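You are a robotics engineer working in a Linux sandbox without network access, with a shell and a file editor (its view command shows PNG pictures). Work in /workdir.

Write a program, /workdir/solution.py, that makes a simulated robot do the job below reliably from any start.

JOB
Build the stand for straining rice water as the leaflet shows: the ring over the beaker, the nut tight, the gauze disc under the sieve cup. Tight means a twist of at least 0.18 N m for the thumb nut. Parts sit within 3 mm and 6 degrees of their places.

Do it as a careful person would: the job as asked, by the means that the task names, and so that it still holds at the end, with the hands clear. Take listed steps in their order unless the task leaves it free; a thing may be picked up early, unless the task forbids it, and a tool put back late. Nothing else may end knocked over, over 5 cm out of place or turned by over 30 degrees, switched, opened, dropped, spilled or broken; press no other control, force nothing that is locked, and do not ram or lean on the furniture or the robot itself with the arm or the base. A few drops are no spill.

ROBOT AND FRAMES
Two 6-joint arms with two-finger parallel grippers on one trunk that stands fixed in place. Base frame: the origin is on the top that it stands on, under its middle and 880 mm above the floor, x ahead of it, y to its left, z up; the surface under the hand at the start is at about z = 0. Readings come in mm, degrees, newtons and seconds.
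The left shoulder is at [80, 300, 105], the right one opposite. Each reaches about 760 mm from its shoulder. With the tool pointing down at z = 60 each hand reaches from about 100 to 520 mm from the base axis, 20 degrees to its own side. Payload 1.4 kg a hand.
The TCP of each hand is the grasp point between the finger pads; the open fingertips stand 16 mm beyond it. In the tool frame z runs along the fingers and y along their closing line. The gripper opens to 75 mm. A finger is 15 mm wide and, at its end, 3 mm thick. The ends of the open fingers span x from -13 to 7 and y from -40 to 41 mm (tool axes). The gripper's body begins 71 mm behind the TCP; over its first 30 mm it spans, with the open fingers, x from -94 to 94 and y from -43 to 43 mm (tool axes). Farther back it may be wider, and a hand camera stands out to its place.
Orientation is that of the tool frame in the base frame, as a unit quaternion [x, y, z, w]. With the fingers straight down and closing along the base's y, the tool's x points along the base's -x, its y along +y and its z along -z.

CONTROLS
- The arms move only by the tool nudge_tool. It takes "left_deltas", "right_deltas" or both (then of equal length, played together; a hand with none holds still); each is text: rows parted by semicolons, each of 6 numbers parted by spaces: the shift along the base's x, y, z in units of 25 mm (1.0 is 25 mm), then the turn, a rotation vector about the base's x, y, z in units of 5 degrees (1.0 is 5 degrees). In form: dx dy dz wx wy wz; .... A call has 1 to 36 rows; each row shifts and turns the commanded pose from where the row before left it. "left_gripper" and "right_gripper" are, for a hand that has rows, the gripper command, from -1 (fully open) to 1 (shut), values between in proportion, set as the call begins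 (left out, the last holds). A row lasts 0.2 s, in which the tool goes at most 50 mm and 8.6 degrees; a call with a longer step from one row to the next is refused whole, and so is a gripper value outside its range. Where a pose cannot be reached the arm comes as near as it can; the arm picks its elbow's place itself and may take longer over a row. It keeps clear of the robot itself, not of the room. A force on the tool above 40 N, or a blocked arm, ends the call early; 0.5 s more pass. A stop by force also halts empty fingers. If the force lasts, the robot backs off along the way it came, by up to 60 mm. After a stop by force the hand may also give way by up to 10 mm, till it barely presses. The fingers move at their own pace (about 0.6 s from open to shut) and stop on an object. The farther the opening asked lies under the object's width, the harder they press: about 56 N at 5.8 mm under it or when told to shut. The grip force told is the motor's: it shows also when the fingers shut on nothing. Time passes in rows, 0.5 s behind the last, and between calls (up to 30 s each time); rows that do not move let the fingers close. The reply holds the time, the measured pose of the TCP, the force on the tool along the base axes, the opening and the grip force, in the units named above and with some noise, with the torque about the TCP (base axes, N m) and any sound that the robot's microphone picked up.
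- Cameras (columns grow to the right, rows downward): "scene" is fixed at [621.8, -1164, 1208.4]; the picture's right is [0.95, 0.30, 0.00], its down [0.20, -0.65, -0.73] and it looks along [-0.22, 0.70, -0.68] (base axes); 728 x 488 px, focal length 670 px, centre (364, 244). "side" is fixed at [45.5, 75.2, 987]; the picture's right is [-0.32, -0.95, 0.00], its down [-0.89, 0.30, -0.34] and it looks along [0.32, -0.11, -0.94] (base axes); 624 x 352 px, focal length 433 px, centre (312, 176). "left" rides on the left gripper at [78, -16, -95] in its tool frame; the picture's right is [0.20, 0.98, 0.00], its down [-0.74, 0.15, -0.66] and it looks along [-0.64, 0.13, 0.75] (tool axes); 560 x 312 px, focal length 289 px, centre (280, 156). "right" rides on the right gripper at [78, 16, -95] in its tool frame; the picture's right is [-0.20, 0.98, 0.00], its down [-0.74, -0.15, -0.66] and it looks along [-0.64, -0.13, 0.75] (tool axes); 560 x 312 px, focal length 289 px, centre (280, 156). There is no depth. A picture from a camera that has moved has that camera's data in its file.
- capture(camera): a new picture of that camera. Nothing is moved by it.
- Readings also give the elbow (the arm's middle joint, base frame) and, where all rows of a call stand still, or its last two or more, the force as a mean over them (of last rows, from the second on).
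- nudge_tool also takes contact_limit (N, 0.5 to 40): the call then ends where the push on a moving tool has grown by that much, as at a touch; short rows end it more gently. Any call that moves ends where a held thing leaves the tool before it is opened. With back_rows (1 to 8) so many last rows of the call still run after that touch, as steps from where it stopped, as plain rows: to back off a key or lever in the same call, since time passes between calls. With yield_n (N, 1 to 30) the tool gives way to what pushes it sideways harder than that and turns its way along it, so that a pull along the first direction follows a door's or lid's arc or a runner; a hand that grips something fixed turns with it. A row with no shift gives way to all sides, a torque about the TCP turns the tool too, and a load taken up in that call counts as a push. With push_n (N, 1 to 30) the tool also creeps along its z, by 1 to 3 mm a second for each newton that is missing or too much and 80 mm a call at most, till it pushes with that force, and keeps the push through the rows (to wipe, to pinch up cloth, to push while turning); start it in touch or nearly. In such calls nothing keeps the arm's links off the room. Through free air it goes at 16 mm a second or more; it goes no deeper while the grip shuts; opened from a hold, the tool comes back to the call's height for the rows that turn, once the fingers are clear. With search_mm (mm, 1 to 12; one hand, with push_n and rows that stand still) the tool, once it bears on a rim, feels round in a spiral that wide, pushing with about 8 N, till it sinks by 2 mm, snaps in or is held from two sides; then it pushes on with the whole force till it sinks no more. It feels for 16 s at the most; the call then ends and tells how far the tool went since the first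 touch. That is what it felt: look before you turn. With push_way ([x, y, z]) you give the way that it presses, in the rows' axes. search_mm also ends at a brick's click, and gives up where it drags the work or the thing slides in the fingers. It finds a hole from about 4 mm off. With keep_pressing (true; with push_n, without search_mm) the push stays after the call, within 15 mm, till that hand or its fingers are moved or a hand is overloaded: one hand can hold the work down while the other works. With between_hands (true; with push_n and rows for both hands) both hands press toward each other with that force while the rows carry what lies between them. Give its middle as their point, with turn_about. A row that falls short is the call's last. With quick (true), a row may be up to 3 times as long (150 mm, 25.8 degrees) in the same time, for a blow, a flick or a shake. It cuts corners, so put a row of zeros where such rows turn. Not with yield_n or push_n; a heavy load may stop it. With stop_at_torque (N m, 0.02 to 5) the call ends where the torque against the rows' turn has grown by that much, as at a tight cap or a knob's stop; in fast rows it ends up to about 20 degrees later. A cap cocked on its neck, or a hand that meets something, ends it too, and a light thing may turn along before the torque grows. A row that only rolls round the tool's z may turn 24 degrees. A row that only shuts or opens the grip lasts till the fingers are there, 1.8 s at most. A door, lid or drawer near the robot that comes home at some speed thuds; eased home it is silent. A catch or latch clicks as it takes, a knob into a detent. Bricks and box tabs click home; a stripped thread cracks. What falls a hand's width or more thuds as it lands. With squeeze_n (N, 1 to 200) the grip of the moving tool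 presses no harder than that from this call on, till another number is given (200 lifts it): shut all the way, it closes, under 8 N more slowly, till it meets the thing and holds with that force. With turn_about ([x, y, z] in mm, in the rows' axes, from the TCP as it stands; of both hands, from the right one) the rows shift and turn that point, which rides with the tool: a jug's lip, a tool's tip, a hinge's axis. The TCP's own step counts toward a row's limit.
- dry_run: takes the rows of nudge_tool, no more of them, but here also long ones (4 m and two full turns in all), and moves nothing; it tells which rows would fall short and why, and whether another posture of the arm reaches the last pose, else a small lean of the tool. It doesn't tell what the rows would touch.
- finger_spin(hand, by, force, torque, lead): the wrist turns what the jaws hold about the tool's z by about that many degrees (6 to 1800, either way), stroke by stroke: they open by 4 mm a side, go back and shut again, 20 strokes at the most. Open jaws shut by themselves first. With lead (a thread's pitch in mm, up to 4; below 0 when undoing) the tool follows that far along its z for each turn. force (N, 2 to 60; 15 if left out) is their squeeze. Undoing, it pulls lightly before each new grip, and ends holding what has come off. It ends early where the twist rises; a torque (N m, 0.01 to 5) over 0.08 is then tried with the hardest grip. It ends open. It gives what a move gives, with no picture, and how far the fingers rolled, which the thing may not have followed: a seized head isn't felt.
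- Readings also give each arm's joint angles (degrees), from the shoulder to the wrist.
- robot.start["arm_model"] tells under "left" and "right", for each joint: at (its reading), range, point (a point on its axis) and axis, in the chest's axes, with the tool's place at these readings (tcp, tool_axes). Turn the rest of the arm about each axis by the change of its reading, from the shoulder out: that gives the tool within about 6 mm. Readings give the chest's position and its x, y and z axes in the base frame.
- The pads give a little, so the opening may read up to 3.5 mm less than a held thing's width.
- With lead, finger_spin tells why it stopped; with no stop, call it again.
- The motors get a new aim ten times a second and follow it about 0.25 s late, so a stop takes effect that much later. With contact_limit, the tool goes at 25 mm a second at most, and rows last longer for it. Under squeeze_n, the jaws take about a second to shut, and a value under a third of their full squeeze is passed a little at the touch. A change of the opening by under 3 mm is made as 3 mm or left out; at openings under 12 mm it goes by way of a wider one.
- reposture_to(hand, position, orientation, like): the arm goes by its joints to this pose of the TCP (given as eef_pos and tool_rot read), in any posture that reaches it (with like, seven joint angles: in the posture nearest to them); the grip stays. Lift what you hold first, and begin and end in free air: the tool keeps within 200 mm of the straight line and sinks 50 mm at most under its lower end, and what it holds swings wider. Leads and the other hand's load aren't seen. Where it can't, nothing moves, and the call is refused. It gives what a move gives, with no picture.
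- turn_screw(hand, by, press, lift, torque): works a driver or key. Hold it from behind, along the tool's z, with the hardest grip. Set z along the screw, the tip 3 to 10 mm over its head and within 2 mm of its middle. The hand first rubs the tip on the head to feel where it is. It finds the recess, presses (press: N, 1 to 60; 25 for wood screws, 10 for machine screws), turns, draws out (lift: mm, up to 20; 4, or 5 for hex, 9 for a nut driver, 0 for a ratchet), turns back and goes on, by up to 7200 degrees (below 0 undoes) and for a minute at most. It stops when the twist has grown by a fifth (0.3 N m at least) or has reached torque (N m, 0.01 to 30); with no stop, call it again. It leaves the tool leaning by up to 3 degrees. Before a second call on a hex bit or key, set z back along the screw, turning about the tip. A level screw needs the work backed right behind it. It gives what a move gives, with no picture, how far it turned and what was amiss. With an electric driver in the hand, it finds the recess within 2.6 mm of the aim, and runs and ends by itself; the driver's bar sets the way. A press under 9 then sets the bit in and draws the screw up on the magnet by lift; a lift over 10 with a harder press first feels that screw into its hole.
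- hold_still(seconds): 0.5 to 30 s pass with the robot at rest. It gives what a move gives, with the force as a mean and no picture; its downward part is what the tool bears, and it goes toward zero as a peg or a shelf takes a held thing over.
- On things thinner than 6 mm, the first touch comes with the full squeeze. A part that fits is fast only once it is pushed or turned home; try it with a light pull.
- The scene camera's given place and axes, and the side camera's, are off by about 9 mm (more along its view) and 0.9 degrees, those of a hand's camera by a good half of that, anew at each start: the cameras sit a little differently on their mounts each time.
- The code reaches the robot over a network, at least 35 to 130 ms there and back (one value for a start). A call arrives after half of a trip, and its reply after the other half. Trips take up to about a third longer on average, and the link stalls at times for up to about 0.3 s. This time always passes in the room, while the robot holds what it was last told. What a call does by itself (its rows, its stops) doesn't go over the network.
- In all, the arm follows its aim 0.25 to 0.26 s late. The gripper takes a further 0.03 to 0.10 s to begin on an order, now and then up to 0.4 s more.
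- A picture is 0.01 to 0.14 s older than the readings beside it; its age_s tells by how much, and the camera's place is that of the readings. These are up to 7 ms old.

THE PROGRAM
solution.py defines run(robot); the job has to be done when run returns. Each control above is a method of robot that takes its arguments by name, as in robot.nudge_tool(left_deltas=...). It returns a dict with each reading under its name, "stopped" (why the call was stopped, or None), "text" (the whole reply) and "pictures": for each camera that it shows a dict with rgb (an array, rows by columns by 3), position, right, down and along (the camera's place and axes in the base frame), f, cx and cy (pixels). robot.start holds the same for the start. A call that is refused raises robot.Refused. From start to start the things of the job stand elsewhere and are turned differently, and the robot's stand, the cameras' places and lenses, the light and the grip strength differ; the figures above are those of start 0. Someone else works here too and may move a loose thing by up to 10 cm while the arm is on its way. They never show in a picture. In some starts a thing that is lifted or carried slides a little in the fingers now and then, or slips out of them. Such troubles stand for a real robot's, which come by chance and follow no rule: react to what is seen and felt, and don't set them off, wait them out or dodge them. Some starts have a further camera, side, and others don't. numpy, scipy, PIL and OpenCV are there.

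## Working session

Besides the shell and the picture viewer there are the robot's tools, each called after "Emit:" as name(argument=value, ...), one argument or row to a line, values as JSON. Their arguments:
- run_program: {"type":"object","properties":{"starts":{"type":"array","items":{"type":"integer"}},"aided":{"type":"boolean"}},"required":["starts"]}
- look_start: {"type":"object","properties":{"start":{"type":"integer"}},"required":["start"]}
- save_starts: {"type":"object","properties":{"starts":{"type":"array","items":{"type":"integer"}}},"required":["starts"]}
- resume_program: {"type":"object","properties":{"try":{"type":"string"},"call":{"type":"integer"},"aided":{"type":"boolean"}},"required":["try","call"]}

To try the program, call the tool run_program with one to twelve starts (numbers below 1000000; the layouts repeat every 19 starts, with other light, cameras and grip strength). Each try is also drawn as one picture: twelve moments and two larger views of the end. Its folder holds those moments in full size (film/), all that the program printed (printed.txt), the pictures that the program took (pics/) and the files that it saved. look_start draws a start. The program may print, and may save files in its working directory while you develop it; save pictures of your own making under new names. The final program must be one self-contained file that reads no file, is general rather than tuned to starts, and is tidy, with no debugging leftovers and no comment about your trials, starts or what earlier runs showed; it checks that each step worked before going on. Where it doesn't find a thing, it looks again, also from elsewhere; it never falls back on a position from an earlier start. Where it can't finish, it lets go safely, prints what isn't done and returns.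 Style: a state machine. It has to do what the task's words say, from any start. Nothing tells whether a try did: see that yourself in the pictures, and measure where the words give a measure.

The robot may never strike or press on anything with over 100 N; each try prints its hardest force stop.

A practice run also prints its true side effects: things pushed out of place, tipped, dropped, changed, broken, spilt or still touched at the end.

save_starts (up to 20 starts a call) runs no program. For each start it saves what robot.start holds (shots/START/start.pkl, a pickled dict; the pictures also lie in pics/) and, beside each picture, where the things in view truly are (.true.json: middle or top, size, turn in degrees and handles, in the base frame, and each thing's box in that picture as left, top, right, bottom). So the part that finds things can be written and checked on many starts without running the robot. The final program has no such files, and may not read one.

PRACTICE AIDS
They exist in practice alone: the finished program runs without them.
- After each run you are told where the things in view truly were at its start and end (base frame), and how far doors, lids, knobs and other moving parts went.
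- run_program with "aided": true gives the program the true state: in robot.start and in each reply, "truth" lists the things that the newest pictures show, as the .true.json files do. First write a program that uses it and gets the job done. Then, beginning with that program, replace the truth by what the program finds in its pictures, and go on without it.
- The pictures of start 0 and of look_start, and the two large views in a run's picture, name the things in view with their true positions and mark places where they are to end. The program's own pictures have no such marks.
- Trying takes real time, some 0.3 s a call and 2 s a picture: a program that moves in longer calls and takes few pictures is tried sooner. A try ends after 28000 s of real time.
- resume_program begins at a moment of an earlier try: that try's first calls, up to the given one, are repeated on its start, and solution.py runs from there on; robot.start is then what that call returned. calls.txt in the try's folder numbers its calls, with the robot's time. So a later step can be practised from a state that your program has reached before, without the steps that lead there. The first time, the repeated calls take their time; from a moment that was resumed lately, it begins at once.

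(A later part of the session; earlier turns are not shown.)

```bash
cd /workdir && cat src/70*
```

```text
# --------------------------------------------------------------------------------------------------------- job

def within(*tolerances):
    """Weights for a miss of a pose: mm along the three axes, then degrees about them."""
    return np.diag(1 / np.array(tolerances, float))


class Job:
    """The state machine. Each state is a method that returns the next state, or None at the end."""

    def __init__(self, robot):
        self.robot = robot
        self.arms = {hand: Arm(hand, robot.start) for hand in HANDS}
        self.belief = Belief(self.arms, robot.start)
        self.eyes = Eyes(robot, self.arms, self.belief)
        self.planner = Planner(self.arms, self.belief, self.eyes)
        self.mover = Mover(robot, self.arms, self.belief, self.planner)
        self.todo, self.plan, self.setbacks, self.cameras = list(PARTS), None, 0, HANDS
        self.eyes.loose = set(PARTS)

    def run(self, state=None):
        state = state or self.survey
        while state:
            try:
                state = state()
            except (Setback, self.robot.Refused) as trouble:
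                print(f'{self.name}: {trouble}')
                state = self.recover

    @property
    def name(self):
        return self.todo[0]

    def seat(self, name):
        """Where a part belongs, on the thing under it as that stands now."""
        part = PARTS[name]
        seat = self.belief.pose(part.base) @ pose(part.seat)
        return seat @ yawed(wrap(heading(seat), 90) * (name == 'ring') - heading(seat))

    def goal(self):
        return self.seat(self.name) @ yawed(self.plan.spin) if self.plan.stop is None else self.plan.stop

    def misfit(self):
        """The step from the present part's goal to where it is."""
        return gap(self.goal(), self.belief.pose(self.name))

    def tool_for(self, T):
        return T @ inverse(self.belief.values[self.name])

    def key(self):
        """The point of the held part that meets its guide first, in the tool's frame."""
        return place(self.belief.values[self.name], PARTS[self.name].key * Z)

    def park(self, hand):
        side = 1 if hand == 'left' else -1
        joints = self.arms[hand].chain.solve(pose((230, 300 * side, 200), aim(-20 * side, 20)))[0]
        if abs(joints - self.belief.joints(hand)).max() > 5:
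            self.mover.travel(hand, joints)

    def unsettle(self, spread):
        """Allows for small shifts of what has been built so far."""
        for name in PARTS:
            if name not in self.todo:
                self.belief.widen(name, spread * np.array([1, 1, .6, 1, 1, 1.5]) * (.4 if name == 'post' else 1))

    def survey(self):
        """Looks at the board from both sides, and finds it and the parts."""
        belief, eyes = self.belief, self.eyes
        for hand, side in zip(HANDS, (1, -1)):
            self.mover.anchor(hand, pose((235, 215 * side, 175), aim(-36 * side, 12)))
        for hand in HANDS:
            eyes.capture(hand)
        if not eyes.find_board('left'):
            return None
        eyes.fit(['right'], list(FIXTURES), 70)
        for hand in HANDS:
            eyes.set_balance(hand)
            eyes.fit([hand], [hand])
        for name in PARTS:
            eyes.search(HANDS, name)
        return self.choose

    def choose(self):
        if self.name not in self.belief:
            return self.seek
        self.plan = self.planner.plan(self.name, self.seat(self.name))
        return self.approach

    def seek(self):
        """Looks for the present part from one place after another."""
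        spots = [(-110, 140), (40, 160), (120, -60), (-110, -140), (-220, 130), (20, -150), (-220, -100), (-40, 0)]
        for spot in spots:
            hand = HANDS[int(spot[1] < 0)]
            joints = self.planner.viewpoint(hand, circle(50, 20, 12, spot), (240, 290))
            if joints is not None:
                self.mover.travel(hand, joints)
                self.eyes.look([hand])
                if self.eyes.search([hand], self.name):
                    return self.choose
        raise Setback('not found')

    def approach(self):
        """Brings the open hand before the part and makes sure that it still lies there."""
        name, plan, belief = self.name, self.plan, self.belief
        self.park(OTHER[plan.hand])
        planned = belief.pose(name)
        self.mover.reach(plan.hand, backed(planned @ plan.hold, 40))
        if not self.eyes.look([plan.hand], name):
            belief.forget(name)
            return self.seek
        change = gap(planned, belief.pose(name))
        return self.choose if norm(change[:3]) > 6 or norm(change[3:]) > 8 else self.grasp

    def grasp(self):
        name, plan, belief, mover = self.name, self.plan, self.belief, self.mover
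        hand = plan.hand
        mover.jaws(hand, plan.grip.opening)
        for height, weights in ((16, within(2.5, 2.5, 4, 2.5, 2.5, 2.5)), (0, within(1.3, 1.3, 2, 2, 2, 2))):
            goal = backed(belief.pose(name) @ plan.hold, height)
            mover.line(hand, goal)
            mover.trim(hand, goal, (0, 0, 10), weights, 6)
            if height and not self.eyes.look([hand], name):
                raise Setback('lost from sight')
        mover.jaws(hand, 0, PARTS[name].squeeze)
        belief.attach(name, hand)
        if abs(self.arms[hand].width - plan.grip.width) > 5:
            raise Setback('missed')
        return self.lift

    def lift(self):
        name, hand = self.name, self.plan.hand
        self.mover.line(hand, raised(self.belief.pose(hand), PARTS[name].draw), free=False)
        if not self.eyes.look([hand], name):
            raise Setback('not seen in the hand')
        return self.carry

    def carry(self):
        """Brings the part over its place, and the other hand's camera to where it sees that from the side."""
        name, hand, part = self.name, self.plan.hand, PARTS[self.name]
        self.plan = self.planner.plan(name, self.seat(name), replace(self.plan, hold=inverse(self.belief.values[name])))
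        goal, self.cameras = self.goal(), [hand]
        if self.plan.stop is not None:
            self.mover.reach(hand, self.tool_for(raised(goal, 30)), 16)
            return self.set_down
        self.mover.reach(hand, self.tool_for(raised(goal, part.stages[0])), 16)
        mouth = place(goal, (part.entry + part.key) * Z)
        targets = mouth + np.vstack([circle(min(part.mesh.radius, 30), z, 8) for z in (-12, 0, 12, 24)])
        sight = mouth - origin(self.belief.camera(hand)[0])
        joints = self.planner.viewpoint(OTHER[hand], targets, (190, 230, 280, 340), (name, part.base), sight)
        if joints is not None:
            self.mover.travel(OTHER[hand], joints)
            self.cameras = [OTHER[hand], hand]
        return self.align

    def watch(self):
        self.unsettle(.15)
        if not self.eyes.look(self.cameras, self.name):
            raise Setback('not seen in the hand')

    def set_down(self):
        """Stands the part on the board, to take it again in a better way."""
        hand, mover = self.plan.hand, self.mover
        self.watch()
        goal = self.tool_for(raised(self.goal(), 8))
        mover.line(hand, goal, 4)
        mover.trim(hand, goal, self.key(), within(6, 6, 4, 1.5, 1.5, 4))
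        mover.dip(hand, self.key(), self.misfit()[2] + 3, 1)
        return self.release

    def align(self):
        """Lowers the part stage by stage, and lines it up so that a dip takes it into its guide."""
        hand, part, mover = self.plan.hand, PARTS[self.name], self.mover
        stages = list(part.stages[1:])
        for _ in range(10):
            self.watch()
            key, arc = self.key(), mover.arc(hand, self.key())
            goal = self.tool_for(raised(self.goal(), stages[0]))
            goal = pose((arc + Z) * (part.entry - part.stages[-1])) @ goal
            weights = within(part.slack, part.slack, 3, 2, 2, 2.5)
            weights[:2, 2] = arc[:2] / part.slack
            miss = mover.miss(hand, goal, key)
            if len(stages) == 1 and abs(weights @ miss).max() < 1:
                break
            if abs(miss[2]) > 8:
                mover.line(hand, raised(goal, 2), 4)
            if len(stages) > 1:
                stages.pop(0)
                mover.trim(hand, goal, key, within(2, 2, 4, 3, 3, 3), 3)
            else:
                mover.trim(hand, goal, key, np.diag([1.8, 1.8, 1.15, 1.4, 1.4, 1.3]) @ weights)
        return self.insert

    def insert(self):
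        name, hand, part, mover = self.name, self.plan.hand, PARTS[self.name], self.mover
        key, goal = self.key(), self.tool_for(self.goal())

        def height():
            return -mover.miss(hand, goal, key)[2]
        mover.dip(hand, key, height() - part.entry + 4, part.push)
        if name == 'nut':
            self.watch()
            return self.screw
        while height() > 2.5:
            before = height()
            mover.line(hand, raised(goal, max(before - 14, -1)), 3, free=False)
            if before - height() < 2:
                break
        mover.press(hand, key, part.push)
        self.unsettle(.5)
        self.watch()
        if self.misfit()[2] > 2:
            mover.press(hand, self.key(), part.push * 1.5, 2.5)
            self.watch()
        return self.release

    def screw(self):
        """Starts the nut on its thread with the grip that carried it."""
        name, hand, belief = self.name, self.plan.hand, self.belief
        self.park(OTHER[hand])
        self.cameras, self.strokes = [hand], 0
        belief.detach(name)
        self.turn_nut(pose(-origin(belief.pose(name))) @ belief.pose(hand), 2)
        return self.stroke

    def turn_nut(self, hold, force):
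        """Turns the gripped nut as far as the hand can; tells whether it went freely."""
        hand, centre = self.plan.hand, origin(self.belief.pose(self.name))
        turns = self.planner.sweep(self.name, hand, self.plan.grip, hold)
        angle = turns[0] + bearing(hold) - bearing(self.belief.pose(hand)) if len(turns) else -15
        try:
            self.mover.swing(hand, centre, angle, free=False, force=force, stop_at_torque=.15)
        except Resistance:
            return False
        return self.arms[hand].wrench[5] < .22

    def regrip(self, share):
        """Lets go of the nut, and takes it again at a share of the hand's sweep from its clockwise end."""
        name, hand, grip, belief, mover = self.name, self.plan.hand, self.plan.grip, self.belief, self.mover
        hold, centre = grip.hold(0, 45), origin(belief.pose(name))
        turns = self.planner.sweep(name, hand, grip, hold)
        if len(turns) < 5:
            raise Setback('no room to turn it')
        start = turns[0] + share * (turns[-1] - turns[0])
        mover.jaws(hand, grip.opening)
        mover.swing(hand, centre, start - bearing(belief.pose(hand)), raised(yawed(start, centre) @ hold, 2), 12)
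        belief.reset(name, raised(self.seat(name), self.misfit()[2]), [.4, .4, .7, 1, 1, 0])
        if not self.eyes.look([hand], name):
            raise Setback('not seen on the stud')
        mover.trim(hand, yawed(start, origin(belief.pose(name))) @ hold, (0, 0, 10), within(1.3, 1.3, 1.7, 3, 3, 4), 6)
        mover.jaws(hand, 0, PARTS[name].squeeze)
        if abs(self.arms[hand].width - grip.width) > 3:
            raise Setback('missed on the stud')
        return hold

    def stroke(self):
        self.strokes += 1
        return self.stroke if self.turn_nut(self.regrip(1), 1) else self.tighten

    def tighten(self):
        hand = self.plan.hand
        self.regrip(.6)
        self.mover.jaws(hand, 0, 56)
        for torque in (.1, .15, .2, .25, .3, .3, .3, .4, .4, .5, .6, .7, .8, .9, 1):
            t = self.mover.twist(hand, origin(self.belief.pose(self.name)), torque)
            self.eyes.look([hand], self.name)
            print(torque, t, self.arms[hand].wrench, bearing(self.belief.pose(hand)), TRUTH['thumb nut']['yaw'], TRUTH['square post']['yaw'], TRUTH['stand foot']['yaw'])
        return None

    def release(self):
        name, plan = self.name, self.plan
        self.belief.detach(name)
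        self.mover.jaws(plan.hand, plan.grip.opening)
        self.mover.line(plan.hand, backed(self.belief.pose(plan.hand), 35))
        self.mover.jaws(plan.hand, WIDEST)
        return self.check

    def check(self):
        self.unsettle(.5)
        seen = self.eyes.look(self.cameras, self.name)
        if self.plan.stop is not None:
            return self.choose
        misfit = self.misfit()
        print(self.name, seen, np.round(misfit, 1))
        self.eyes.loose.discard(self.name)
        self.todo.pop(0)
        for hand in HANDS:
            self.park(hand)
        return self.choose if self.todo else None

    def recover(self):
        return None


def run(robot):
    Job(robot).run()
```

```bash
cd /workdir && cat src/40* src/45*
```

```text
# ---------------------------------------------------------------------------------------------------- pictures

# hue, its spread, and the saturations between which a pixel comes to count as that colour
HUES = {'crimson': (345, 12, .3, .45), 'green': (132, 20, .25, .4), 'yellow': (57, 9, .28, .42),
        'brown': (23, 8, .28, .42), 'gold': (41, 9, .38, .52), 'wood': (32, 9, .18, .3), 'slate': (208, 20, .08, .15)}


class View:
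    """One picture, with its camera's pose in the board's frame."""

    def __init__(self, picture, balance=(1, 1, 1)):
        self.raw = cv2.GaussianBlur(picture['rgb'].astype(np.float32), (0, 0), .6)
        self.size = np.array(self.raw.shape[1::-1])
        self.focal, self.centre = picture['f'], np.array([picture['cx'], picture['cy']]) - .5
        frame = np.array([picture['right'], picture['down'], picture['along']]).T
        self.pose = pose(picture['position'], Rotation.from_matrix(frame).as_matrix())
        self.balance(balance)

    def balance(self, gains):
        self.image, self.tints = self.raw * np.float32(gains), {}
        self.hsv = cv2.cvtColor(self.image / 255, cv2.COLOR_RGB2HSV)

    def tint(self, colour):
        """How well each pixel fits a colour, from 0 to 1."""
        if colour not in self.tints:
            hue, saturation, value = cv2.split(self.hsv)
            if colour in HUES:
                middle, spread, low, high = HUES[colour]
                fit = ramp(abs(wrap(hue - middle)), 2.2 * spread, spread) * ramp(saturation, low, high)
                fit *= ramp(value, .18, .28) if colour == 'slate' else ramp(value, .05, .1)
            elif colour == 'pale':
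                fit = ramp(saturation, .2, .12) * (1 - self.tint('slate')) * ramp(value, .22, .36)
            elif colour == 'dark':
                fit = ramp(saturation, .35, .2) * ramp(value, .55, .35)
            else:
                blue = self.image[..., 2] - self.image[..., 0]
                dent = cv2.morphologyEx(self.image[..., 0], cv2.MORPH_BLACKHAT, np.ones((5, 5), np.uint8))
                fit = ramp(dent / (self.image[..., 0] + dent + 15), .04, .2) * ramp(blue / (value * 255 + 10), .1, .25)
            self.tints[colour] = fit.astype(np.float32)
        return self.tints[colour]

    def local(self, points):
        return (points - origin(self.pose)) @ axes(self.pose)

    def pixels(self, points):
        local = self.local(points)
        return local[..., :2] / np.maximum(local[..., 2:], 1e-3) * self.focal + self.centre

    def holds(self, pixels, margin=3):
        return ((pixels > margin) & (pixels < self.size - 1 - margin)).all(-1)

    def sample(self, image, pixels):
        maps = np.clip(pixels, -9, 9999).astype(np.float32)
        return cv2.remap(image, maps[..., 0], maps[..., 1], cv2.INTER_LINEAR, borderMode=cv2.BORDER_REPLICATE)

    def enlarge(self, values):
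        """Picture of the values of every fourth pixel."""
        return np.float32(values).reshape(self.size[1] // 4, -1).repeat(4, 0).repeat(4, 1)

    def may_show(self, mesh, T):
        local = self.local(place(T, mesh.centre))
        slope = self.size / 2 / self.focal
        return ((abs(local[:2]) - slope * local[2]) / np.hypot(1, slope) < mesh.radius).all()

    def depths(self, bodies, pixels):
        """Depth of the nearest of the bodies (mesh, pose) at each pixel."""
        rays = np.c_[(pixels - self.centre) / self.focal, np.ones(len(pixels))]
        nearest = np.full(len(rays), np.inf)
        for mesh, T in bodies:
            if not self.may_show(mesh, T):
                continue
            M = inverse(self.pose) @ T
            quads, normals = place(M, mesh.corners)[mesh.quads], mesh.normals @ axes(M).T
            offsets = (normals * place(M, mesh.middles)).sum(1)
            front = (offsets < 0) & (quads[..., 2].max(1) > 5)
            if not front.any():
                continue
            quads, normals, offsets = quads[front], normals[front], offsets[front]
            flat = quads[..., :2] / np.maximum(quads[..., 2:], 1e-3)
            low, high = flat.min(1), flat.max(1)
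            near = np.flatnonzero(((rays[:, :2] >= low.min(0)) & (rays[:, :2] <= high.max(0))).all(1))
            u, v = rays[near, :1], rays[near, 1:2]
            i, j = np.nonzero((u >= low[:, 0]) & (u <= high[:, 0]) & (v >= low[:, 1]) & (v <= high[:, 1]))
            i = near[i]
            inside = ((np.cross(quads, np.roll(quads, -1, 1))[j] * rays[i, None]).sum(2) <= 1e-9).all(1)
            i, j = i[inside], j[inside]
            np.minimum.at(nearest, i, offsets[j] / np.minimum((normals[j] * rays[i]).sum(1), -1e-9))
        return nearest

    def trace(self, starts, ends, outer, bodies, spacing):
        """Evenly spaced visible points on edges: their places, pixels, picture normals and silhouette flags."""
        reach = norm((starts + ends) / 2 - origin(self.pose))
        lengths = np.minimum(norm(self.pixels(starts) - self.pixels(ends)),
                             1.5 * self.focal * norm(starts - ends) / reach)
        total = np.r_[0, np.cumsum(lengths)]
        marks = np.arange(spacing / 2, total[-1], spacing)
        edge = np.searchsorted(total, marks) - 1
        along = (ends - starts)[edge]
        points = starts[edge] + along * ((marks - total[edge]) / lengths[edge])[:, None]
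        pixels, depth = self.pixels(points), self.local(points)[:, 2]
        normals = unit(self.pixels(points + 1e-3 * along) - pixels)[:, ::-1] * [1, -1]
        keep = np.flatnonzero((depth > 20) & self.holds(pixels))
        probes = pixels[keep] + .15 * normals[keep] * outer[edge[keep], None]
        keep = keep[self.depths(bodies, probes) > depth[keep] - 1]
        return points[keep], pixels[keep], normals[keep], outer[edge[keep]]

    def profiles(self, image, pixels, normals, offsets):
        tangents = normals[:, ::-1] * [-1, 1]
        lines = pixels[:, None] + offsets[:, None] * normals[:, None]
        return sum(self.sample(image, lines + shift * tangents[:, None]) for shift in (-1.2, 0, 1.2)) / 3

    def matches(self, pixels, normals, outer, colour, reach):
        """Offsets along the normals at which the picture shows a fitting edge or line, and their weights."""
        offsets = np.arange(-reach - 3, reach + 3.1, .5)
        if colour == 'line':
            red = self.profiles(self.image[..., 0], pixels, normals, offsets)
            strength = np.minimum(red[:, :-8], red[:, 8:]) - red[:, 4:-4]
            strength = 100 * np.maximum(strength, 0) / (red[:, 4:-4] + 40)
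            weight = self.profiles(self.tint('line'), pixels, normals, offsets)[:, 4:-4] * .8 + .2
        else:
            rgb = self.profiles(self.image, pixels, normals, offsets)
            strength = norm(rgb[:, 5:-3] - rgb[:, 3:-5])
            tint = self.profiles(self.tint(colour), pixels, normals, offsets)
            inside, outside = tint[:, :-8], tint[:, 8:]
            weight = np.where(outer[:, None], (.25 + .75 * inside) * (1 - .4 * outside),
                              .1 + .6 * np.maximum(inside, outside))
        left, middle, right = strength[:, :-2], strength[:, 1:-1], strength[:, 2:]
        shift = .25 * (left - right) / np.minimum(left - 2 * middle + right, -1e-6)
        score = ((middle > left) & (middle >= right)) * weight[:, 1:-1] * middle ** 2 / (middle ** 2 + 64)
        best = np.argsort(-score, 1)[:, :int(min(8, 2 + reach / 4))]
        return np.take_along_axis(offsets[5:-5] + np.clip(shift, -1, 1), best, 1), np.take_along_axis(score, best, 1)

    def slopes(self, points, normals):
        """How far the points move along their picture normals for a twist of their body."""
        local = self.local(points)
        push = np.c_[normals, -(normals * local[:, :2]).sum(1) / local[:, 2]] * (self.focal / local[:, 2:])
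        push = push @ axes(self.pose).T
        return np.c_[push, np.cross(points, push)]


def robust_fit(slopes, offsets, weights, mean, starts, scales, gain=.15):
    """Linear fit to ambiguous matches under a unit normal prior, from many starts: solution and information."""
    size = len(mean)
    x = mean + np.random.default_rng(0).normal(size=(starts, size))
    x[0] = 0
    products = (slopes[:, :, None] * slopes[:, None]).reshape(len(slopes), -1)
    for scale in scales:
        misses = offsets - (x @ slopes.T)[..., None]
        fits = weights * np.exp(-.5 * (misses / scale) ** 2)
        total = fits.sum(2)
        trust = total / (total + .2) * gain / scale ** 2
        pull = (trust * (fits * misses).sum(2) / (total + 1e-9)) @ slopes + mean - x
        information = (trust @ products).reshape(-1, size, size) + np.eye(size)
        x = x + np.linalg.solve(information, pull[..., None])[..., 0]
    misses = offsets - (x @ slopes.T)[..., None]
    fits = (weights * np.exp(-.5 * (misses / max(scales[-1], 1)) ** 2)).max(2)
    best = np.argmax(2 * gain * fits.sum(1) - .5 * ((x - mean) ** 2).sum(1))
    return x[best], information[best]


class Eyes:
    """Takes pictures with the hand cameras and brings the belief into line with them."""

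    def __init__(self, robot, arms, belief):
        self.robot, self.arms, self.belief = robot, arms, belief
        self.gains = {hand: np.ones(3) for hand in HANDS}
        self.views = {}
        self.loose = set()

    def capture(self, hand):
        view = View(self.robot.capture(camera=hand)['pictures'][hand], self.gains[hand])
        self.belief.drift(hand)
        self.views[hand] = view
        return view

    def meshes(self):
        """All that hides other things, by name, with its pose."""
        found = {name: [(thing.mesh, self.belief.pose(name))] for name, thing in THINGS.items()
                 if name in self.belief and thing.lines is None}
        for hand, arm in self.arms.items():
            tool = self.belief.pose(hand)
            found[hand] = [(finger_mesh(round(arm.width)), tool), (PALM, tool)]
        return found

    def measure(self, hands, names, spacing):
        """For each camera and body: outline points, and their sensitivity to the belief's variables."""
        meshes = self.meshes()
        bodies = sum(meshes.values(), [])
        traces = []
        for hand in hands:
            view = self.views[hand]
            view.pose, camera = self.belief.camera(hand)
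            for name in names:
                T, body = self.belief.body(name)
                thing = THINGS.get(name) or Thing(meshes[name][0][0], 'dark', [])
                if not view.may_show(thing.mesh, T):
                    continue
                if thing.lines is None:
                    starts, ends, outer = thing.mesh.outline(place(inverse(T), origin(view.pose)))
                else:
                    starts, ends, outer = *thing.lines, np.zeros(len(thing.lines[0]), bool)
                span = thing.mesh.radius * view.focal / norm(place(T, thing.mesh.centre) - origin(view.pose))
                points, pixels, normals, outer = view.trace(place(T, starts), place(T, ends), outer, bodies,
                                                            spacing * np.clip(span / 50, .5, 1.5))
                if len(points):
                    slopes = view.slopes(points, normals) @ (body - camera)
                    traces.append((view, (pixels, normals, outer, thing.colour), slopes))
        return traces

    def fit(self, hands, names, most=48):
        """Iterated Kalman update from the outlines of the named bodies; gives how well they match, from 0 to 1."""
        belief = self.belief
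        spreads, directions = np.linalg.eigh(belief.covariance)
        root = directions * np.sqrt(np.maximum(spreads, 0))
        total, reach, rounds = np.zeros(belief.size), None, 2
        while rounds:
            traces = self.measure(hands, names, 4 if reach and reach < 10 else 7)
            if sum(len(slopes) for _, _, slopes in traces) < 8:
                return 0
            slopes = np.vstack([slopes for _, _, slopes in traces]) @ root
            reach = reach or int(np.clip(3.5 * np.percentile(norm(slopes), 90), 4, most))
            offsets, weights = map(np.vstack, zip(*[view.matches(*trace, reach) for view, trace, _ in traces]))
            strengths, basis = np.linalg.eigh(slopes.T @ slopes)
            basis = basis[:, strengths > min(.1, strengths[-1] / 2)]
            scales = np.maximum(reach * np.array([.27, .18, .13, .09, .06]), .8)
            step, information = robust_fit(slopes @ basis, offsets, weights, -total @ basis,
                                           1 if reach <= 4 else min(reach ** 2 // 5 + 5, 300), scales)
            total += basis @ step
            belief.shift(root @ basis @ step)
            rounds -= reach <= 4
            reach = max(reach // 3, 4)
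        shrink = root @ basis
        belief.covariance = belief.covariance - shrink @ (np.eye(len(step)) - np.linalg.inv(information)) @ shrink.T
        misses = offsets - (slopes @ basis @ step)[:, None]
        return (weights * np.exp(-.5 * misses ** 2)).max(1).mean()

    def agreement(self, hands, name, least=.2):
        """Share of the visible surface of a part that shows its colour; None where too little of it is in view."""
        part, T = PARTS[name], self.belief.pose(name)
        points = place(T, part.mesh.samples if part.lines is None else part.lines[0])
        others = sum((bodies for other, bodies in self.meshes().items() if other != name), [])
        shares = []
        for hand in hands:
            view = self.views[hand]
            view.pose = self.belief.camera(hand)[0]
            pixels = view.pixels(points)
            visible = view.holds(pixels) & (view.depths(others, pixels) > view.local(points)[:, 2] - 1)
            shares += list(view.sample(view.tint(part.colour), pixels[None])[0][visible])
        return np.mean(shares) if len(shares) > least * len(points) else None

    def set_balance(self, hand):
        """Takes out the camera's colour cast, by the colour of the board."""
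        view = self.views[hand]
        view.pose = self.belief.camera(hand)[0]
        points = grid(range(-140, 141, 10), range(-200, 201, 10), [BOARD_TOP])
        pixels = view.pixels(points)
        free = view.holds(pixels) & (view.depths(sum(self.meshes().values(), []), pixels) > view.local(points)[:, 2] - 1)
        if free.sum() > 100:
            colours = view.sample(view.raw, pixels[None])[0][free] + 1
            self.gains[hand] = np.clip(BOARD_COLOUR / np.median(colours / colours[:, 1:2], 0), .8, 1.25)
            view.balance(self.gains[hand])

    def find_board(self, hand):
        """Finds the board by the colours of its top, the foot and the cone, in the newest picture of a camera."""
        view, belief = self.views[hand], self.belief
        belief.reset('base', pose(), np.zeros(6))
        view.pose = belief.camera(hand)[0]
        boards = grid(range(220, 520, 12), range(-200, 220, 12), [0], range(-30, 31, 10))
        boards = yawed(boards[:, 3], boards[:, :3])
        patches = [('slate', .5, grid((-135, -70, 70, 135), (-195, -90, 90, 195), [BOARD_TOP])),
                   ('slate', -.5, grid((-175, 175), (-140, 0, 140), [0])),
                   ('crimson', 1, place(FIXTURES['foot'].home, FIXTURES['foot'].mesh.samples[:32])),
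                   ('green', .5, place(PARTS['cone'].home, PARTS['cone'].mesh.samples[:16])),
                   ('brown', .3, place(PARTS['post'].home, PARTS['post'].mesh.samples[:16]))]
        scores = 0
        for colour, weight, points in patches:
            pixels = view.pixels(place(boards, points))
            scores += weight * (view.sample(view.tint(colour), pixels) * view.holds(pixels)).mean(1)
        belief.reset('base', inverse(boards[np.argmax(scores)]), [25, 25, 2, .1, .1, 4])
        return scores.max() > .5 and self.fit([hand], list(FIXTURES), 60) > .3

    def guesses(self, hands, name):
        """The poses at which a loose part's colour is best matched, best first."""
        part, meshes = PARTS[name], self.meshes()
        spots = grid(np.arange(-300, 200, 4), np.arange(-280, 300, 4), [0])
        spots[:, 2] = BOARD_TOP * over_board(spots)
        spots[FIXTURES['foot'].bulk[0].distance(place(inverse(FIXTURES['foot'].home), spots)) <= 0, 2] += 14
        maps, likely = [], np.zeros(len(spots), bool)
        for hand in hands:
            view = self.views[hand]
            view.pose = self.belief.camera(hand)[0]
            coarse = grid(range(2, view.size[1], 4), range(2, view.size[0], 4))[:, ::-1]
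            depth, tint = np.full(len(coarse), 9999.), view.tint(part.colour)
            for other, bodies in meshes.items():
                if other not in (name, 'board'):
                    depths = view.depths(bodies, coarse)
                    depth = np.minimum(depth, depths)
                    if other in HANDS or THINGS[other].colour == part.colour:
                        tint = tint * (1 - cv2.dilate(view.enlarge(np.isfinite(depths)), np.ones((5, 5))))
            if part.lines is not None:
                tint = cv2.GaussianBlur(cv2.dilate(tint, np.ones((3, 3))), (0, 0), 1)
            maps.append((view, tint, view.enlarge(depth)))
            pixels = view.pixels(spots + Z * min(part.mesh.centre[2], 30))
            haze = cv2.blur(tint, (int(part.mesh.radius),) * 2)
            likely |= view.holds(pixels) & (view.sample(haze, pixels[None])[0] > .06)
        spots, found = spots[likely], []
        for lie, height in part.rests if len(spots) else ():
            turnable = len(part.headings) or abs(lie[2, 2]) < .9
            for yaw in BEARINGS if turnable else [0]:
                T = yawed(yaw) @ pose((0, 0, height), lie)
                T[:2, 3] -= place(T, part.mesh.centre)[:2]
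                inner = place(T, part.mesh.samples[:48] if part.lines is None else part.lines[0][::3])
                ways = unit(circle(1, 0))
                halo = ways * ((place(T, part.mesh.corners) @ ways.T).max(0) + 9)[:, None] + Z * inner[:, 2].mean()
                scores = self.coverage(maps, spots, inner) - .6 * self.coverage(maps, spots, halo)
                for _ in range(2):
                    best = np.argmax(scores)
                    found.append((scores[best], pose(spots[best]) @ T))
                    scores[norm(spots - spots[best]) < 25] = -1
        found.sort(key=lambda guess: -guess[0])
        return [T for score, T in found[:5] if score > .12]

    @staticmethod
    def coverage(maps, spots, points):
        hits, seen = 0, len(points) / 4
        points = spots[:, None] + points
        for view, tint, depth in maps:
            pixels = view.pixels(points)
            visible = view.holds(pixels) & (view.sample(depth, pixels) > view.local(points)[..., 2] - 10)
            hits, seen = hits + (view.sample(tint, pixels) * visible).sum(1), seen + visible.sum(1)
        return hits / seen

    def rate(self, hands, name):
        """Fits a part and tells how sure that is; from 1 on it counts as seen."""
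        match, share = self.fit(hands, [name]), self.agreement(hands, name)
        least = {'pale': (.3, .25), 'line': (.2, .2), 'gold': (.3, .3)}.get(PARTS[name].colour, (.33, .5))
        return 0 if share is None else min(match / least[0], 1.5 * share / least[1]) * min(share / least[1], 1)

    def search(self, hands, name):
        """Looks for a part all over the newest pictures; the belief changes only where it is found."""
        part, belief = PARTS[name], self.belief
        before = best = belief.save()
        top = 1
        trials = [] if part.home is None else [(part.home, [1.5, 1.5, .5, 1, 1, 3], 1.3)]
        for T in self.guesses(hands, name):
            trials.append((T, [4, 4, .4, .4, .4, 8], 1))
            middle = place(T, part.mesh.centre)
            if over_board(middle, part.mesh.radius) and not over_board(middle, -15):
                outward = np.sign(middle) * np.eye(3)[np.argmax(abs(middle[:2]) - BOARD_HALF)]
                leaning = pose((*origin(T)[:2], BOARD_TOP), turn(15 * np.cross(Z, outward)) @ axes(T))
                trials.append((leaning, [6, 6, 5, 8, 8, 8], .9))
        for T, spread, favour in trials:
            belief.restore(before)
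            belief.reset(name, T, spread)
            rating = self.rate(hands, name)
            if rating > 1 and rating * favour > top:
                top, best = rating * favour, belief.save()
        belief.restore(best)
        return best is not before

    def track(self, hands, name, spreads):
        """Follows a known part, trying ever wider spreads; the belief changes only where it is seen."""
        before = self.belief.save()
        for spread in spreads:
            self.belief.widen(name, spread)
            if self.rate(hands, name) > 1:
                return True
            self.belief.restore(before)
        return False

    def look(self, hands, focus=None):
        """Takes pictures and updates the cameras and the loose parts; tells whether the part in focus is seen."""
        belief = self.belief
        for hand in hands:
            self.capture(hand)
            self.fit([hand], [name for name in THINGS if name in belief and name not in self.loose and name != focus])
        seen = False
        for name in [name for name in PARTS if name in belief and (name in self.loose or name == focus)]:
            if name in belief.holders:
                seen = self.track(hands, name, ([.4, .4, .4, .7, .7, .7], [3, 1, 3, 3, 8, 3], [8, 2, 8, 6, 20, 6]))
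            elif name == focus:
                seen = (self.track(hands, name, ([.7, .7, .2, .3, .3, 1], [3, 3, 2, 3, 3, 5]))
                        or self.search(hands, name))
            elif self.agreement(hands, name, .6) is not None:
                self.track(hands, name, ([.3, .3, .1, .1, .1, .5],)) or self.search(hands, name)
        return seen
```

```bash
cd /workdir && cat src/50* && cat build.py dev/hook.py L dev/sub.py
```

```text
# ---------------------------------------------------------------------------------------------------- planning

@dataclass
class Plan:
    hand: str
    grip: Grip
    hold: object        # the tool in the part's frame
    spin: float = 0     # the part's turn on its place
    stop: object = None     # where it is set down for a new grasp, if it can't go to its place at once


def backed(tools, distance):
    """Tool poses drawn back from a grasp, half along the fingers and half upward."""
    return pose(origin(tools) + distance * unit(Z - tools[..., :3, 2]), axes(tools))


def raised(T, height):
    return pose(Z * height) @ T


@functools.lru_cache(None)
def holds(name):
    """All the grips and tool poses, in the part's frame, at which the open gripper keeps clear of the part."""
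    found = []
    for grip in PARTS[name].grips:
        tools = grip.hold(*grid(grip.bearings, grip.pitches).T)
        balls = np.vstack([PALM_BALLS, np.pad(finger_points(grip.opening), ((0, 0), (0, 1)), constant_values=1)])
        room = np.min([solid.distance(place(tools, balls[:, :3])) - balls[:, 3] for solid in PARTS[name].bulk], (0, 2))
        found += [(grip, tool) for tool in tools[room > 0]]
    return found


class Planner:
    """Chooses grasps, viewpoints and ways that the arms can reach and that touch nothing."""

    def __init__(self, arms, belief, eyes):
        self.arms, self.belief, self.eyes = arms, belief, eyes
        self.random = np.random.default_rng(0)

    def solve(self, hand, goals, start=None):
        return self.arms[hand].chain.solve(inverse(self.belief.values['base']) @ goals, start)

    def tools(self, hand, joints):
        return self.belief.values['base'] @ self.arms[hand].chain.tool(joints)

    def balls(self, hand, joints, openings, load=True):
        """Centres and radii of spheres that cover an arm, its fingers and what it holds."""
        chain = self.arms[hand].chain
        links = self.belief.values['base'] @ chain.links(joints)
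        shoulder, elbow, wrist, side = chain.points[1:5]
        limbs = [(1, np.linspace(shoulder, elbow, 5)[1:], 48), (2, np.linspace(elbow, wrist, 7)[1:], 52),
                 (3, side[None], 44)]
        points = [finger_points(*openings)]
        for name, holder in self.belief.holders.items():
            if load and holder == hand:
                points.append(place(self.belief.values[name], PARTS[name].mesh.samples))
        points = np.vstack(points)
        centres = [place(links[..., i, :, :], middles) for i, middles, _ in limbs]
        centres.append(place(links[..., 5, :, :] @ chain.end, np.vstack([PALM_BALLS[:, :3], points])))
        radii = [np.full(len(middles), radius) for _, middles, radius in limbs] + [PALM_BALLS[:, 3], 0 * points[:, 0]]
        return np.concatenate(centres, -2), np.concatenate(radii)

    def obstacles(self, skip=()):
        solids = [([solid], T) for solid, T in SURROUNDINGS] + [([rod(45, 0, 900)], self.belief.values['base'])]
        solids += [(thing.bulk, self.belief.pose(name)) for name, thing in THINGS.items()
                   if name in self.belief and name not in self.belief.holders and name not in skip]
        return [(bulk, inverse(T)) for bulk, T in solids]

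    def clearance(self, hand, openings=(), load=True, skip=(), alone=False):
        """Gives a function that tells how far postures of an arm keep from everything else."""
        obstacles, other = self.obstacles(skip), OTHER[hand]
        others, sizes = self.balls(other, self.belief.joints(other), [self.arms[other].width])
        thin = (sizes > 0) | (np.arange(len(sizes)) % 4 == 0)
        others, sizes = others[thin], np.maximum(sizes[thin], 6)

        def distance(joints):
            centres, radii = self.balls(hand, joints, openings or [self.arms[hand].width], load)
            nearest = np.full(centres.shape[:-1], np.inf)
            for bulk, T in obstacles:
                local = centres @ axes(T).T + origin(T)
                for solid in bulk:
                    nearest = np.minimum(nearest, solid.distance(local))
            if not alone:
                squares = (centres ** 2).sum(-1)[..., None] - 2 * centres @ others.T + (others ** 2).sum(-1)
                nearest = np.minimum(nearest, (np.sqrt(np.maximum(squares, 0)) - sizes).min(-1) - 8)
            return (nearest - radii).min(-1)
        return distance

    def route(self, hand, goal):
        """Postures from the present one to the goal, between which the joints can move evenly."""
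        chain, start, distance = self.arms[hand].chain, self.belief.joints(hand), self.clearance(hand)
        ends = np.array([start, goal])
        tips, room = origin(chain.tool(ends)), distance(ends)
        lever = np.array([7, 7, 6, 4, 3.5, 2])

        def free(corners, wanted):
            path = np.vstack([np.linspace(a, b, int(norm((b - a) * lever) / 14) + 2)
                              for a, b in zip(corners, corners[1:])])
            needed = (room - 1 + .2 * norm(origin(chain.tool(path))[:, None] - tips)).min(1)
            return (distance(path) >= np.minimum(needed, wanted)).all()

        def detour(near):
            size = self.random.uniform(.15, 1)
            joints = near + size * (self.random.normal(size=6) * [14, 14, 18, 20, 12, 12] + [0, -18, 5, -5, 0, 0])
            return np.clip(joints, chain.low + 6, chain.high - 6)

        ways = [[detour(start + self.random.uniform(.1, .9) * (goal - start))] for _ in range(150)]
        ways += [[detour(start), detour(goal)] for _ in range(250)]
        ways = [ends] + sorted((np.array([start, *way, goal]) for way in ways),
                               key=lambda corners: norm(np.diff(corners, axis=0) * lever).sum())
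        for wanted in (25, 12):
            for corners in ways:
                if (distance(corners[1:-1]) >= wanted).all() and free(corners, wanted):
                    return corners
        raise Setback(f'no free way for the {hand} arm')

    def strain(self, name, hand, grip, tools, rise, back=35):
        """Cost of gripping a part at each tool pose, and of coming from above or behind; infinite if it can't be."""
        marks = np.round(tools[..., :3, :] * [50, 50, 50, 1] + .123).reshape(-1, 12)
        _, first, copies = np.unique(marks, axis=0, return_index=True, return_inverse=True)
        distinct = tools.reshape(-1, 4, 4)[first]
        cost = np.full(len(distinct), np.inf)
        fit = np.flatnonzero(distinct[:, 2, 2] < -.25)
        if len(fit):
            stations = np.array([distinct, backed(distinct, back), raised(distinct, rise)])
            joints, margins = self.solve(hand, stations[:, fit])
            margin = margins.min(0)
            fit, joints, margin = fit[margin > 3], joints[:, margin > 3], margin[margin > 3]
        if len(fit):
            room = self.clearance(hand, np.linspace(grip.width, grip.opening, 3).tolist(), False, [name], True)
            room = room(joints).min(0)
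            cost[fit] = np.where(room > 0, ramp(margin, 13, 3) ** 2 + ramp(room, 6, 0) ** 2, np.inf)
            cost[fit] += (abs(joints[0, :, 5]) / 120) ** 2 / 2 + (abs(joints[0, :, 4] - 90) / 60) ** 2 / 2
        return cost[copies.ravel()].reshape(tools.shape[:-2])

    def costs(self, name, plans, poses, rise):
        """Strain for each of the part's poses (rows) and each plan's hold (columns)."""
        costs = []
        for (hand, grip), group in itertools.groupby(plans, lambda plan: (plan.hand, plan.grip)):
            costs.append(self.strain(name, hand, grip, poses[:, None] @ np.array([plan.hold for plan in group]), rise))
        return np.hstack(costs)

    def stops(self, name):
        """Poses in which a part can lie free on the board."""
        part, obstacles = PARTS[name], self.obstacles([name, 'board'])[1:]

        def room(points):
            return np.min([solid.distance(place(T, points.reshape(-1, 3))).reshape(points.shape[:-1])
                           for bulk, T in obstacles for solid in bulk], 0)
        spots = grid(range(-100, 101, 10), range(-160, 161, 10), [BOARD_TOP])
        free, poses = np.minimum(room(spots + 5 * Z), 75) - norm(spots) / 50, []
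        for _ in range(3):
            spot = spots[np.argmax(free)]
            free[norm(spots - spot) < 70] = -99
            for lie, height in part.rests:
                T = pose((0, 0, height), lie)
                T[:2, 3] -= place(T, [0, 0, part.mesh.centre[2]])[:2]
                poses += list(yawed(BEARINGS if len(part.headings) or abs(lie[2, 2]) < .9 else [0], spot) @ T)
        poses = np.array(poses)
        return poses[room(place(poses, part.mesh.samples)).min(1) > 8]

    def plan(self, name, seat, held=None, shun=()):
        """The best way to bring a part to its seat, or to a stop on the way; held is the plan of a part in hand."""
        part, now = PARTS[name], self.belief.pose(name)
        plans = [Plan(hand, grip, hold) for hand in HANDS for grip, hold in holds(name)] + [held] * bool(held)
        taking = self.costs(name, plans, now[None], part.draw)[0]
        taking += [plan.hold[2, 2] / 2 + .5 + sum(norm(gap(plan.hold, T)[3:]) < 25 for T in shun) for plan in plans]
        if held:
            taking[:-1], taking[-1] = np.inf, 0
        spins = np.array(part.headings if len(part.headings) else BEARINGS)
        putting = self.costs(name, plans, seat @ yawed(spins), part.stages[0])
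        putting += abs(wrap(spins + heading(seat) - heading(now)))[:, None] / 400
        spins, putting = spins[np.argmin(putting, 0)], putting.min(0)
        best = np.argmin(taking + putting)
        cost, choice = taking[best] + putting[best], replace(plans[best], spin=spins[best], stop=None)
        stops, firsts = self.stops(name), np.argsort(taking)[:min(np.isfinite(taking).sum(), 60)]
        if cost > 2.5 and len(stops) and len(firsts):
            firsts, seconds = np.sort(firsts), np.flatnonzero(np.isfinite(putting))
            there = taking[firsts] + self.costs(name, [plans[i] for i in firsts], stops, 30)
            onward = np.full(len(stops), 9.) + tilt(stops) / 90
            useful = np.flatnonzero(np.isfinite(there.min(1)))
            if len(useful) and len(seconds):
                again = putting[seconds] + self.costs(name, [plans[i] for i in seconds], stops[useful], part.draw)
                onward[useful] = np.minimum(onward[useful], again.min(1))
            totals = there + onward[:, None] + 1
            stop, first = np.unravel_index(np.argmin(totals), totals.shape)
            if totals[stop, first] < cost:
                cost, choice = totals[stop, first], replace(plans[firsts[first]], stop=stops[stop])
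        if not np.isfinite(cost):
            raise Setback('no way to grip and place it')
        return choice

    def sweep(self, name, hand, grip, hold):
        """The longest run of turns about the upright through which a hand can follow a round part that it holds so."""
        turns = np.arange(-150, 151, 5) - bearing(hold)
        fits = np.isfinite(self.strain(name, hand, grip, yawed(turns, origin(self.belief.pose(name))) @ hold, 6, 6))
        runs = np.split(turns, np.flatnonzero(np.diff(fits)) + 1)[int(not fits[0])::2]
        return max(runs, key=len, default=[])

    def viewpoint(self, hand, targets, distances, hidden=(), across=None, tried=()):
        """A posture whose camera sees the target points, if possible at right angles to the bearing across."""
        belief, view = self.belief, self.eyes.views[hand]
        yaw, pitch, reach = grid(range(-135, 136, 15), range(-25, 56, 10), distances).T
        cameras = pose(R=aim(yaw, pitch)) @ belief.values[hand, 'mount']
        sights = axes(cameras) @ unit(np.array([0, -.15, 1]))
        cameras = pose(targets.mean(0) - reach[:, None] * sights, axes(cameras))
        tools = cameras @ inverse(belief.values[hand, 'mount'])
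        joints, margin = self.solve(hand, tools)
        fit = np.flatnonzero((margin > 5) & (origin(tools)[:, 2] > 85))
        room = self.clearance(hand, [WIDEST])(joints[fit])
        fit, room = fit[room > 22], room[room > 22]
        scores = -reach[fit] / 500 - ramp(room, 45, 22) * .2 - abs(sights[fit, 2] + .5) * .4
        if across is not None:
            scores -= (unit(sights[fit, :2]) @ unit(across[:2])) ** 2 * .6
        for eye in tried:
            scores -= ramp(norm(origin(cameras[fit]) - eye), 120, 0)
        bodies = sum((bodies for name, bodies in self.eyes.meshes().items() if name not in (hand, *hidden)), [])
        best, top, kept = None, -np.inf, view.pose
        for k in np.argsort(-scores)[:40]:
            view.pose = cameras[fit[k]]
            pixels = view.pixels(targets)
            depths = view.depths(bodies + [(finger_mesh(WIDEST), tools[fit[k]])], pixels)
            score = scores[k] + 1.5 * (view.holds(pixels, 15) & (depths > view.local(targets)[:, 2])).mean()
            if score > top:
                best, top = joints[fit[k]], score
        view.pose = kept
        return best
"""build.py [final] [from=RUN:CALL[:STATE]] [extra.py ...]"""
import glob,sys,pickle,zlib,base64,numpy as np
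src=''.join(open(f).read() for f in sorted(glob.glob('/workdir/src/*.py')))
if 'final' not in sys.argv:
    src+=open('/workdir/dev/hook.py').read()
    for a in sys.argv[1:]:
        if a.startswith('from='):
            run,call,*state=a[5:].split(':'); run=sorted(glob.glob('/workdir/runs/*%s*'%run))[-1]
            start,points,truth=pickle.load(open(run+'/points.pkl','rb')); start=dict(start)
            start['pictures']={h:dict(start['pictures'][h],rgb=0*start['pictures'][h]['rgb']) for h in('left','right')}
            src+='\nRESUME=%r\n'%base64.b85encode(zlib.compress(pickle.dumps((start,points[int(call)],{k:v for k,v in truth.items() if 'board' in k}))))
            if state: src+='STATE=%r\n'%state[0]
            print('resume',run,call,points[int(call)][0])
        else: src+='\n'+open(a).read()
open('/workdir/solution.py','w').write(src); compile(src,'solution.py','exec'); print(len(src.splitlines()),'lines')


# ======================= development hook (not part of the final program)
import pickle, time, traceback, copy
np.set_printoptions(precision=1, suppress=True, linewidth=220)
LOG = open('log.txt', 'w')
TRUTH, SNAPS, JOB, RATES = {}, [], [], []
TNAME = {'post': 'square post', 'cone': 'filter cone', 'lid': 'sieve lid', 'nut': 'thumb nut', 'disc': 'gauze disc', 'ring': 'ring arm', 'cup': 'sieve cup', 'beaker': 'measuring beaker', 'foot': 'stand foot'}
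class Recorder:
    def __init__(self, robot):
        self.robot, self.start, self.Refused, self.calls, self.shots = robot, robot.start, robot.Refused, [], 0
        self.calls.append(('start', {}, robot.start)); self.truth(robot.start)
    def truth(self, r):
        t = r.get('truth')
        if t:
            for x in (t['things'] if isinstance(t, dict) else t): TRUTH[x['name']] = dict(x, call=len(self.calls))
    def __getattr__(self, name):
        def call(**kw):
            try: r = getattr(self.robot, name)(**kw)
            except self.Refused as e:
                self.calls.append((name, kw, str(e))); say('REFUSED', name, str(e)[:200]); raise
            slim = dict(r); slim['pictures'] = {k: {a: b for a, b in v.items() if a != 'rgb'} for k, v in (r.get('pictures') or {}).items()}
            self.shots += len(slim['pictures']); self.truth(r)
            self.calls.append((name, kw, slim))
            if r.get('stopped'): say('STOPPED', r['stopped'])
            for line in r.get('text', '').splitlines():
                if 'sound' in line or 'heard' in line: say('SOUND', line)
            return r
        return call
def say(*a):
    print('%3d' % (len(JOB[0].robot.calls) - 1), *a, file=LOG); LOG.flush()
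def wrap_method(cls, name, after, before=None):
    if not hasattr(cls, name): return
    old = getattr(cls, name)
    def new(self, *a, **k):
        if before: before(self, *a, **k)
        n = len(JOB[0].robot.calls); out = old(self, *a, **k); after(self, out, len(JOB[0].robot.calls) - n, *a, **k); return out
    new.__name__ = name; setattr(cls, name, new)
def p6(T): return np.r_[origin(T), rotvec(axes(T))]
POINTS = {}
def checkpoint(j):
    skip = ('robot', 'arms', 'belief', 'eyes', 'planner', 'mover', 'views', 'chain', 'plan', 'random')
    d = {k: {a: b for a, b in vars(o).items() if a not in skip} for k, o in dict(job=j, belief=j.belief, eyes=j.eyes, **j.arms).items()}
    d['belief']['covariance'] = d['belief']['covariance'].astype(np.float32)
    if j.plan: d['plan'] = dict(vars(j.plan), grip=next((n, i) for n in PARTS for i, g in enumerate(PARTS[n].grips) if g is j.plan.grip))
    return pickle.dumps(d)
def resume(j, data):
    d = pickle.loads(data); d['belief']['covariance'] = d['belief']['covariance'].astype(float)
    for k, o in dict(job=j, belief=j.belief, eyes=j.eyes, **j.arms).items(): vars(o).update(d[k])
    if 'plan' in d: n, i = d['plan']['grip']; j.plan = Plan(**dict(d['plan'], grip=PARTS[n].grips[i]))
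    for h in HANDS: j.eyes.views[h] = View(j.robot.start['pictures'][h])
def state_hook(name):
    old = getattr(Job, name)
    def new(self):
        POINTS[len(self.robot.calls) - 1] = (name, checkpoint(self))
        say('==', name, self.todo[:1], 't=%s' % next((c[2]['t'] for c in self.robot.calls[::-1] if isinstance(c[2], dict) and 't' in c[2]), 0)); return old(self)
    new.__name__ = name; setattr(Job, name, new)
for _n in 'survey choose seek approach grasp lift carry align insert release check recover screw tighten finish set_down review give_up inspect withdraw prove'.split():
    if hasattr(Job, _n): state_hook(_n)
def versus(name):
    t, b = TRUTH.get(TNAME.get(name)), TRUTH.get('strainer parts board'); j = JOB[0]
    if not t or not b or name not in j.belief or t['call'] < len(j.robot.calls) - 3: return ''
    T = j.belief.pose(name); c = np.array(t['centre']) - np.array(b['centre']) * [1, 1, 0]
    return 'TRUE %s t%s y%s err %s t%.0f' % (c, t['tilt'], t['yaw'], place(T, THINGS[name].mesh.centre) - c, tilt(T))
def snap(self, hands, focus=None, *a, **k):
    j = JOB[0]; b = self.belief
    SNAPS.append(dict(call=len(j.robot.calls), shot=j.robot.shots, hands=list(hands), focus=focus, args=(a, k), saved=b.save(), holders=dict(b.holders), seen_at=dict(b.seen_at),
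                      arms={h: {k: copy.copy(v) for k, v in vars(a).items() if k != 'chain'} for h, a in self.arms.items()},
                      eyes={k: copy.copy(v) for k, v in vars(self).items() if k not in ('robot', 'arms', 'belief', 'views')}))
def after_look(self, out, n, hands, focus=None, *a, **k):
    j = JOB[0]; s = ''; SNAPS[-1]['after'] = self.belief.save(); SNAPS[-1]['truth'] = copy.deepcopy(TRUTH)
    if focus and focus in self.belief:
        if focus in self.belief.holders and j.plan and j.todo and focus == j.name:
            s = 'misfit %s slip %s' % (j.misfit(), gap(inverse(j.plan.hold), self.belief.values[focus]))
        else: s = 'at %s' % p6(self.belief.pose(focus))
    say('look', ''.join(h[0] for h in hands), focus, out, s, versus(focus), '|', ' '.join(RATES)); RATES.clear()
wrap_method(Eyes, 'look', after_look, snap)
def after_fit(self, out, n, hands, names, *a, **k): RATES.append('%s=%.2f' % (names[0][:4] if len(names) == 1 else 'fix', out))
wrap_method(Eyes, 'fit', after_fit)
def after_rate(self, out, n, hands, name, *a, **k): RATES[-1] += '(%.1f)' % out
wrap_method(Eyes, 'rate', after_rate)
def after_search(self, out, n, hands, name, *a, **k):
    say('search', name, out, p6(self.belief.pose(name)) if name in self.belief else '', versus(name), '|', ' '.join(RATES[-6:])); RATES.clear()
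wrap_method(Eyes, 'search', after_search)
def after_trim(self, out, n, hand, goal, key, tol, *a, **k):
    T = self.belief.pose(hand); say('trim', out, n, np.r_[place(T, key) - place(goal, key), gap(goal, T)[3:]])
wrap_method(Mover, 'trim', after_trim)
def after_line(self, out, n, hand, goal, *a, **k): say('line', hand[0], 'off', gap(goal, self.belief.pose(hand)), 'F', self.arms[hand].wrench[:3], 'w', self.arms[hand].width)
wrap_method(Mover, 'line', after_line)
def after_swing(self, out, n, hand, centre, angle, *a, **k):
    arm = self.arms[hand]
    with np.printoptions(precision=2): say('swing %.0f to %.1f' % (angle, bearing(self.belief.pose(hand))), 'tcp', place(self.belief.pose(hand), (0, 0, 11)) - centre, 'F', arm.wrench[:3].round(1), 'T', arm.wrench[3:], 'lag', arm.command - arm.reading, 'w', arm.width)
wrap_method(Mover, 'swing', after_swing)
def after_push(self, out, n, hand, *a, **k):
    j = JOB[0]; say('dip/press', a[1:], j.misfit() if j.name in self.belief else '')
wrap_method(Mover, 'dip', after_push); wrap_method(Mover, 'press', after_push)
def after_jaws(self, out, n, hand, *a, **k): say('jaws', hand[0], a, self.arms[hand].width)
wrap_method(Mover, 'jaws', after_jaws)
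def after_plan(self, p, n, name, seat, *a, **k):
    g = seat @ yawed(p.spin) if p.stop is None else p.stop
    say('plan', p.hand, 'pitch %.0f bearing %.0f > %.0f' % (tilt(p.hold @ pose(R=np.diag([-1, 1, -1.]))), bearing(self.belief.pose(name) @ p.hold), bearing(g @ p.hold)), '' if p.stop is None else 'STOP %s' % p6(p.stop))
wrap_method(Planner, 'plan', after_plan)
def after_route(self, out, n, hand, goal, *a, **k): say('route', hand[0], len(out), 'to', origin(self.tools(hand, goal)).round(), goal.round())
wrap_method(Planner, 'route', after_route)
def run(robot):
    rec = Recorder(robot); t0 = time.process_time(); state = None
    if 'RESUME' in globals():
        import base64, zlib
        rec.start, (state, data), TRUTH0 = pickle.loads(zlib.decompress(base64.b85decode(RESUME))); rec.calls[0] = ('start', {}, rec.start); TRUTH.update(TRUTH0)
    job = Job(rec); JOB[:] = [job]
    try:
        if state: resume(job, data); job.mover.read(robot.start) if 't' in robot.start else None
        if 'setup' in globals(): setup(job)
        job.run(state and getattr(job, globals().get('STATE', state)))
    except Exception:
        print(traceback.format_exc()[-1200:])
    finally:
        print('calls', len(rec.calls), 'pictures', rec.shots, 'cpu %.0f' % (time.process_time() - t0))
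        pickle.dump((rec.calls, SNAPS), open('calls.pkl', 'wb')); pickle.dump((rec.start, POINTS, TRUTH), open('points.pkl', 'wb')); LOG.close()
#!/bin/bash
# L RUN FROM TO [width]: compact log
d=$(ls -d /workdir/runs/*$1* | tail -1)
awk -v a=${2:-0} -v b=${3:-99999} '$1>=a && $1<=b' $d/log.txt | sed 's/  */ /g; s/\[ /[/g; s/ \]/]/g; s/\. / /g; s/\.\]/]/g; s/-0\([] ]\)/0\1/g; s/np.float64//g' | cut -c1-${4:-170}
def sub(f,a,b,n=1):
    f='/workdir/'+f if f.startswith('dev') else next(iter(__import__('glob').glob('/workdir/src/%s*'%f)))
    s=open(f).read(); assert a in s,(f,a); assert n==0 or s.count(a)==1,('many',a); open(f,'w').write(s.replace(a,b))
def cut(f,a,b,new):
    f='/workdir/'+f if f.startswith('dev') else next(iter(__import__('glob').glob('/workdir/src/%s*'%f)))
    s=open(f).read(); i=s.index(a); j=s.index(b,i+1) if b else len(s); open(f,'w').write(s[:i]+new+s[j:])
```

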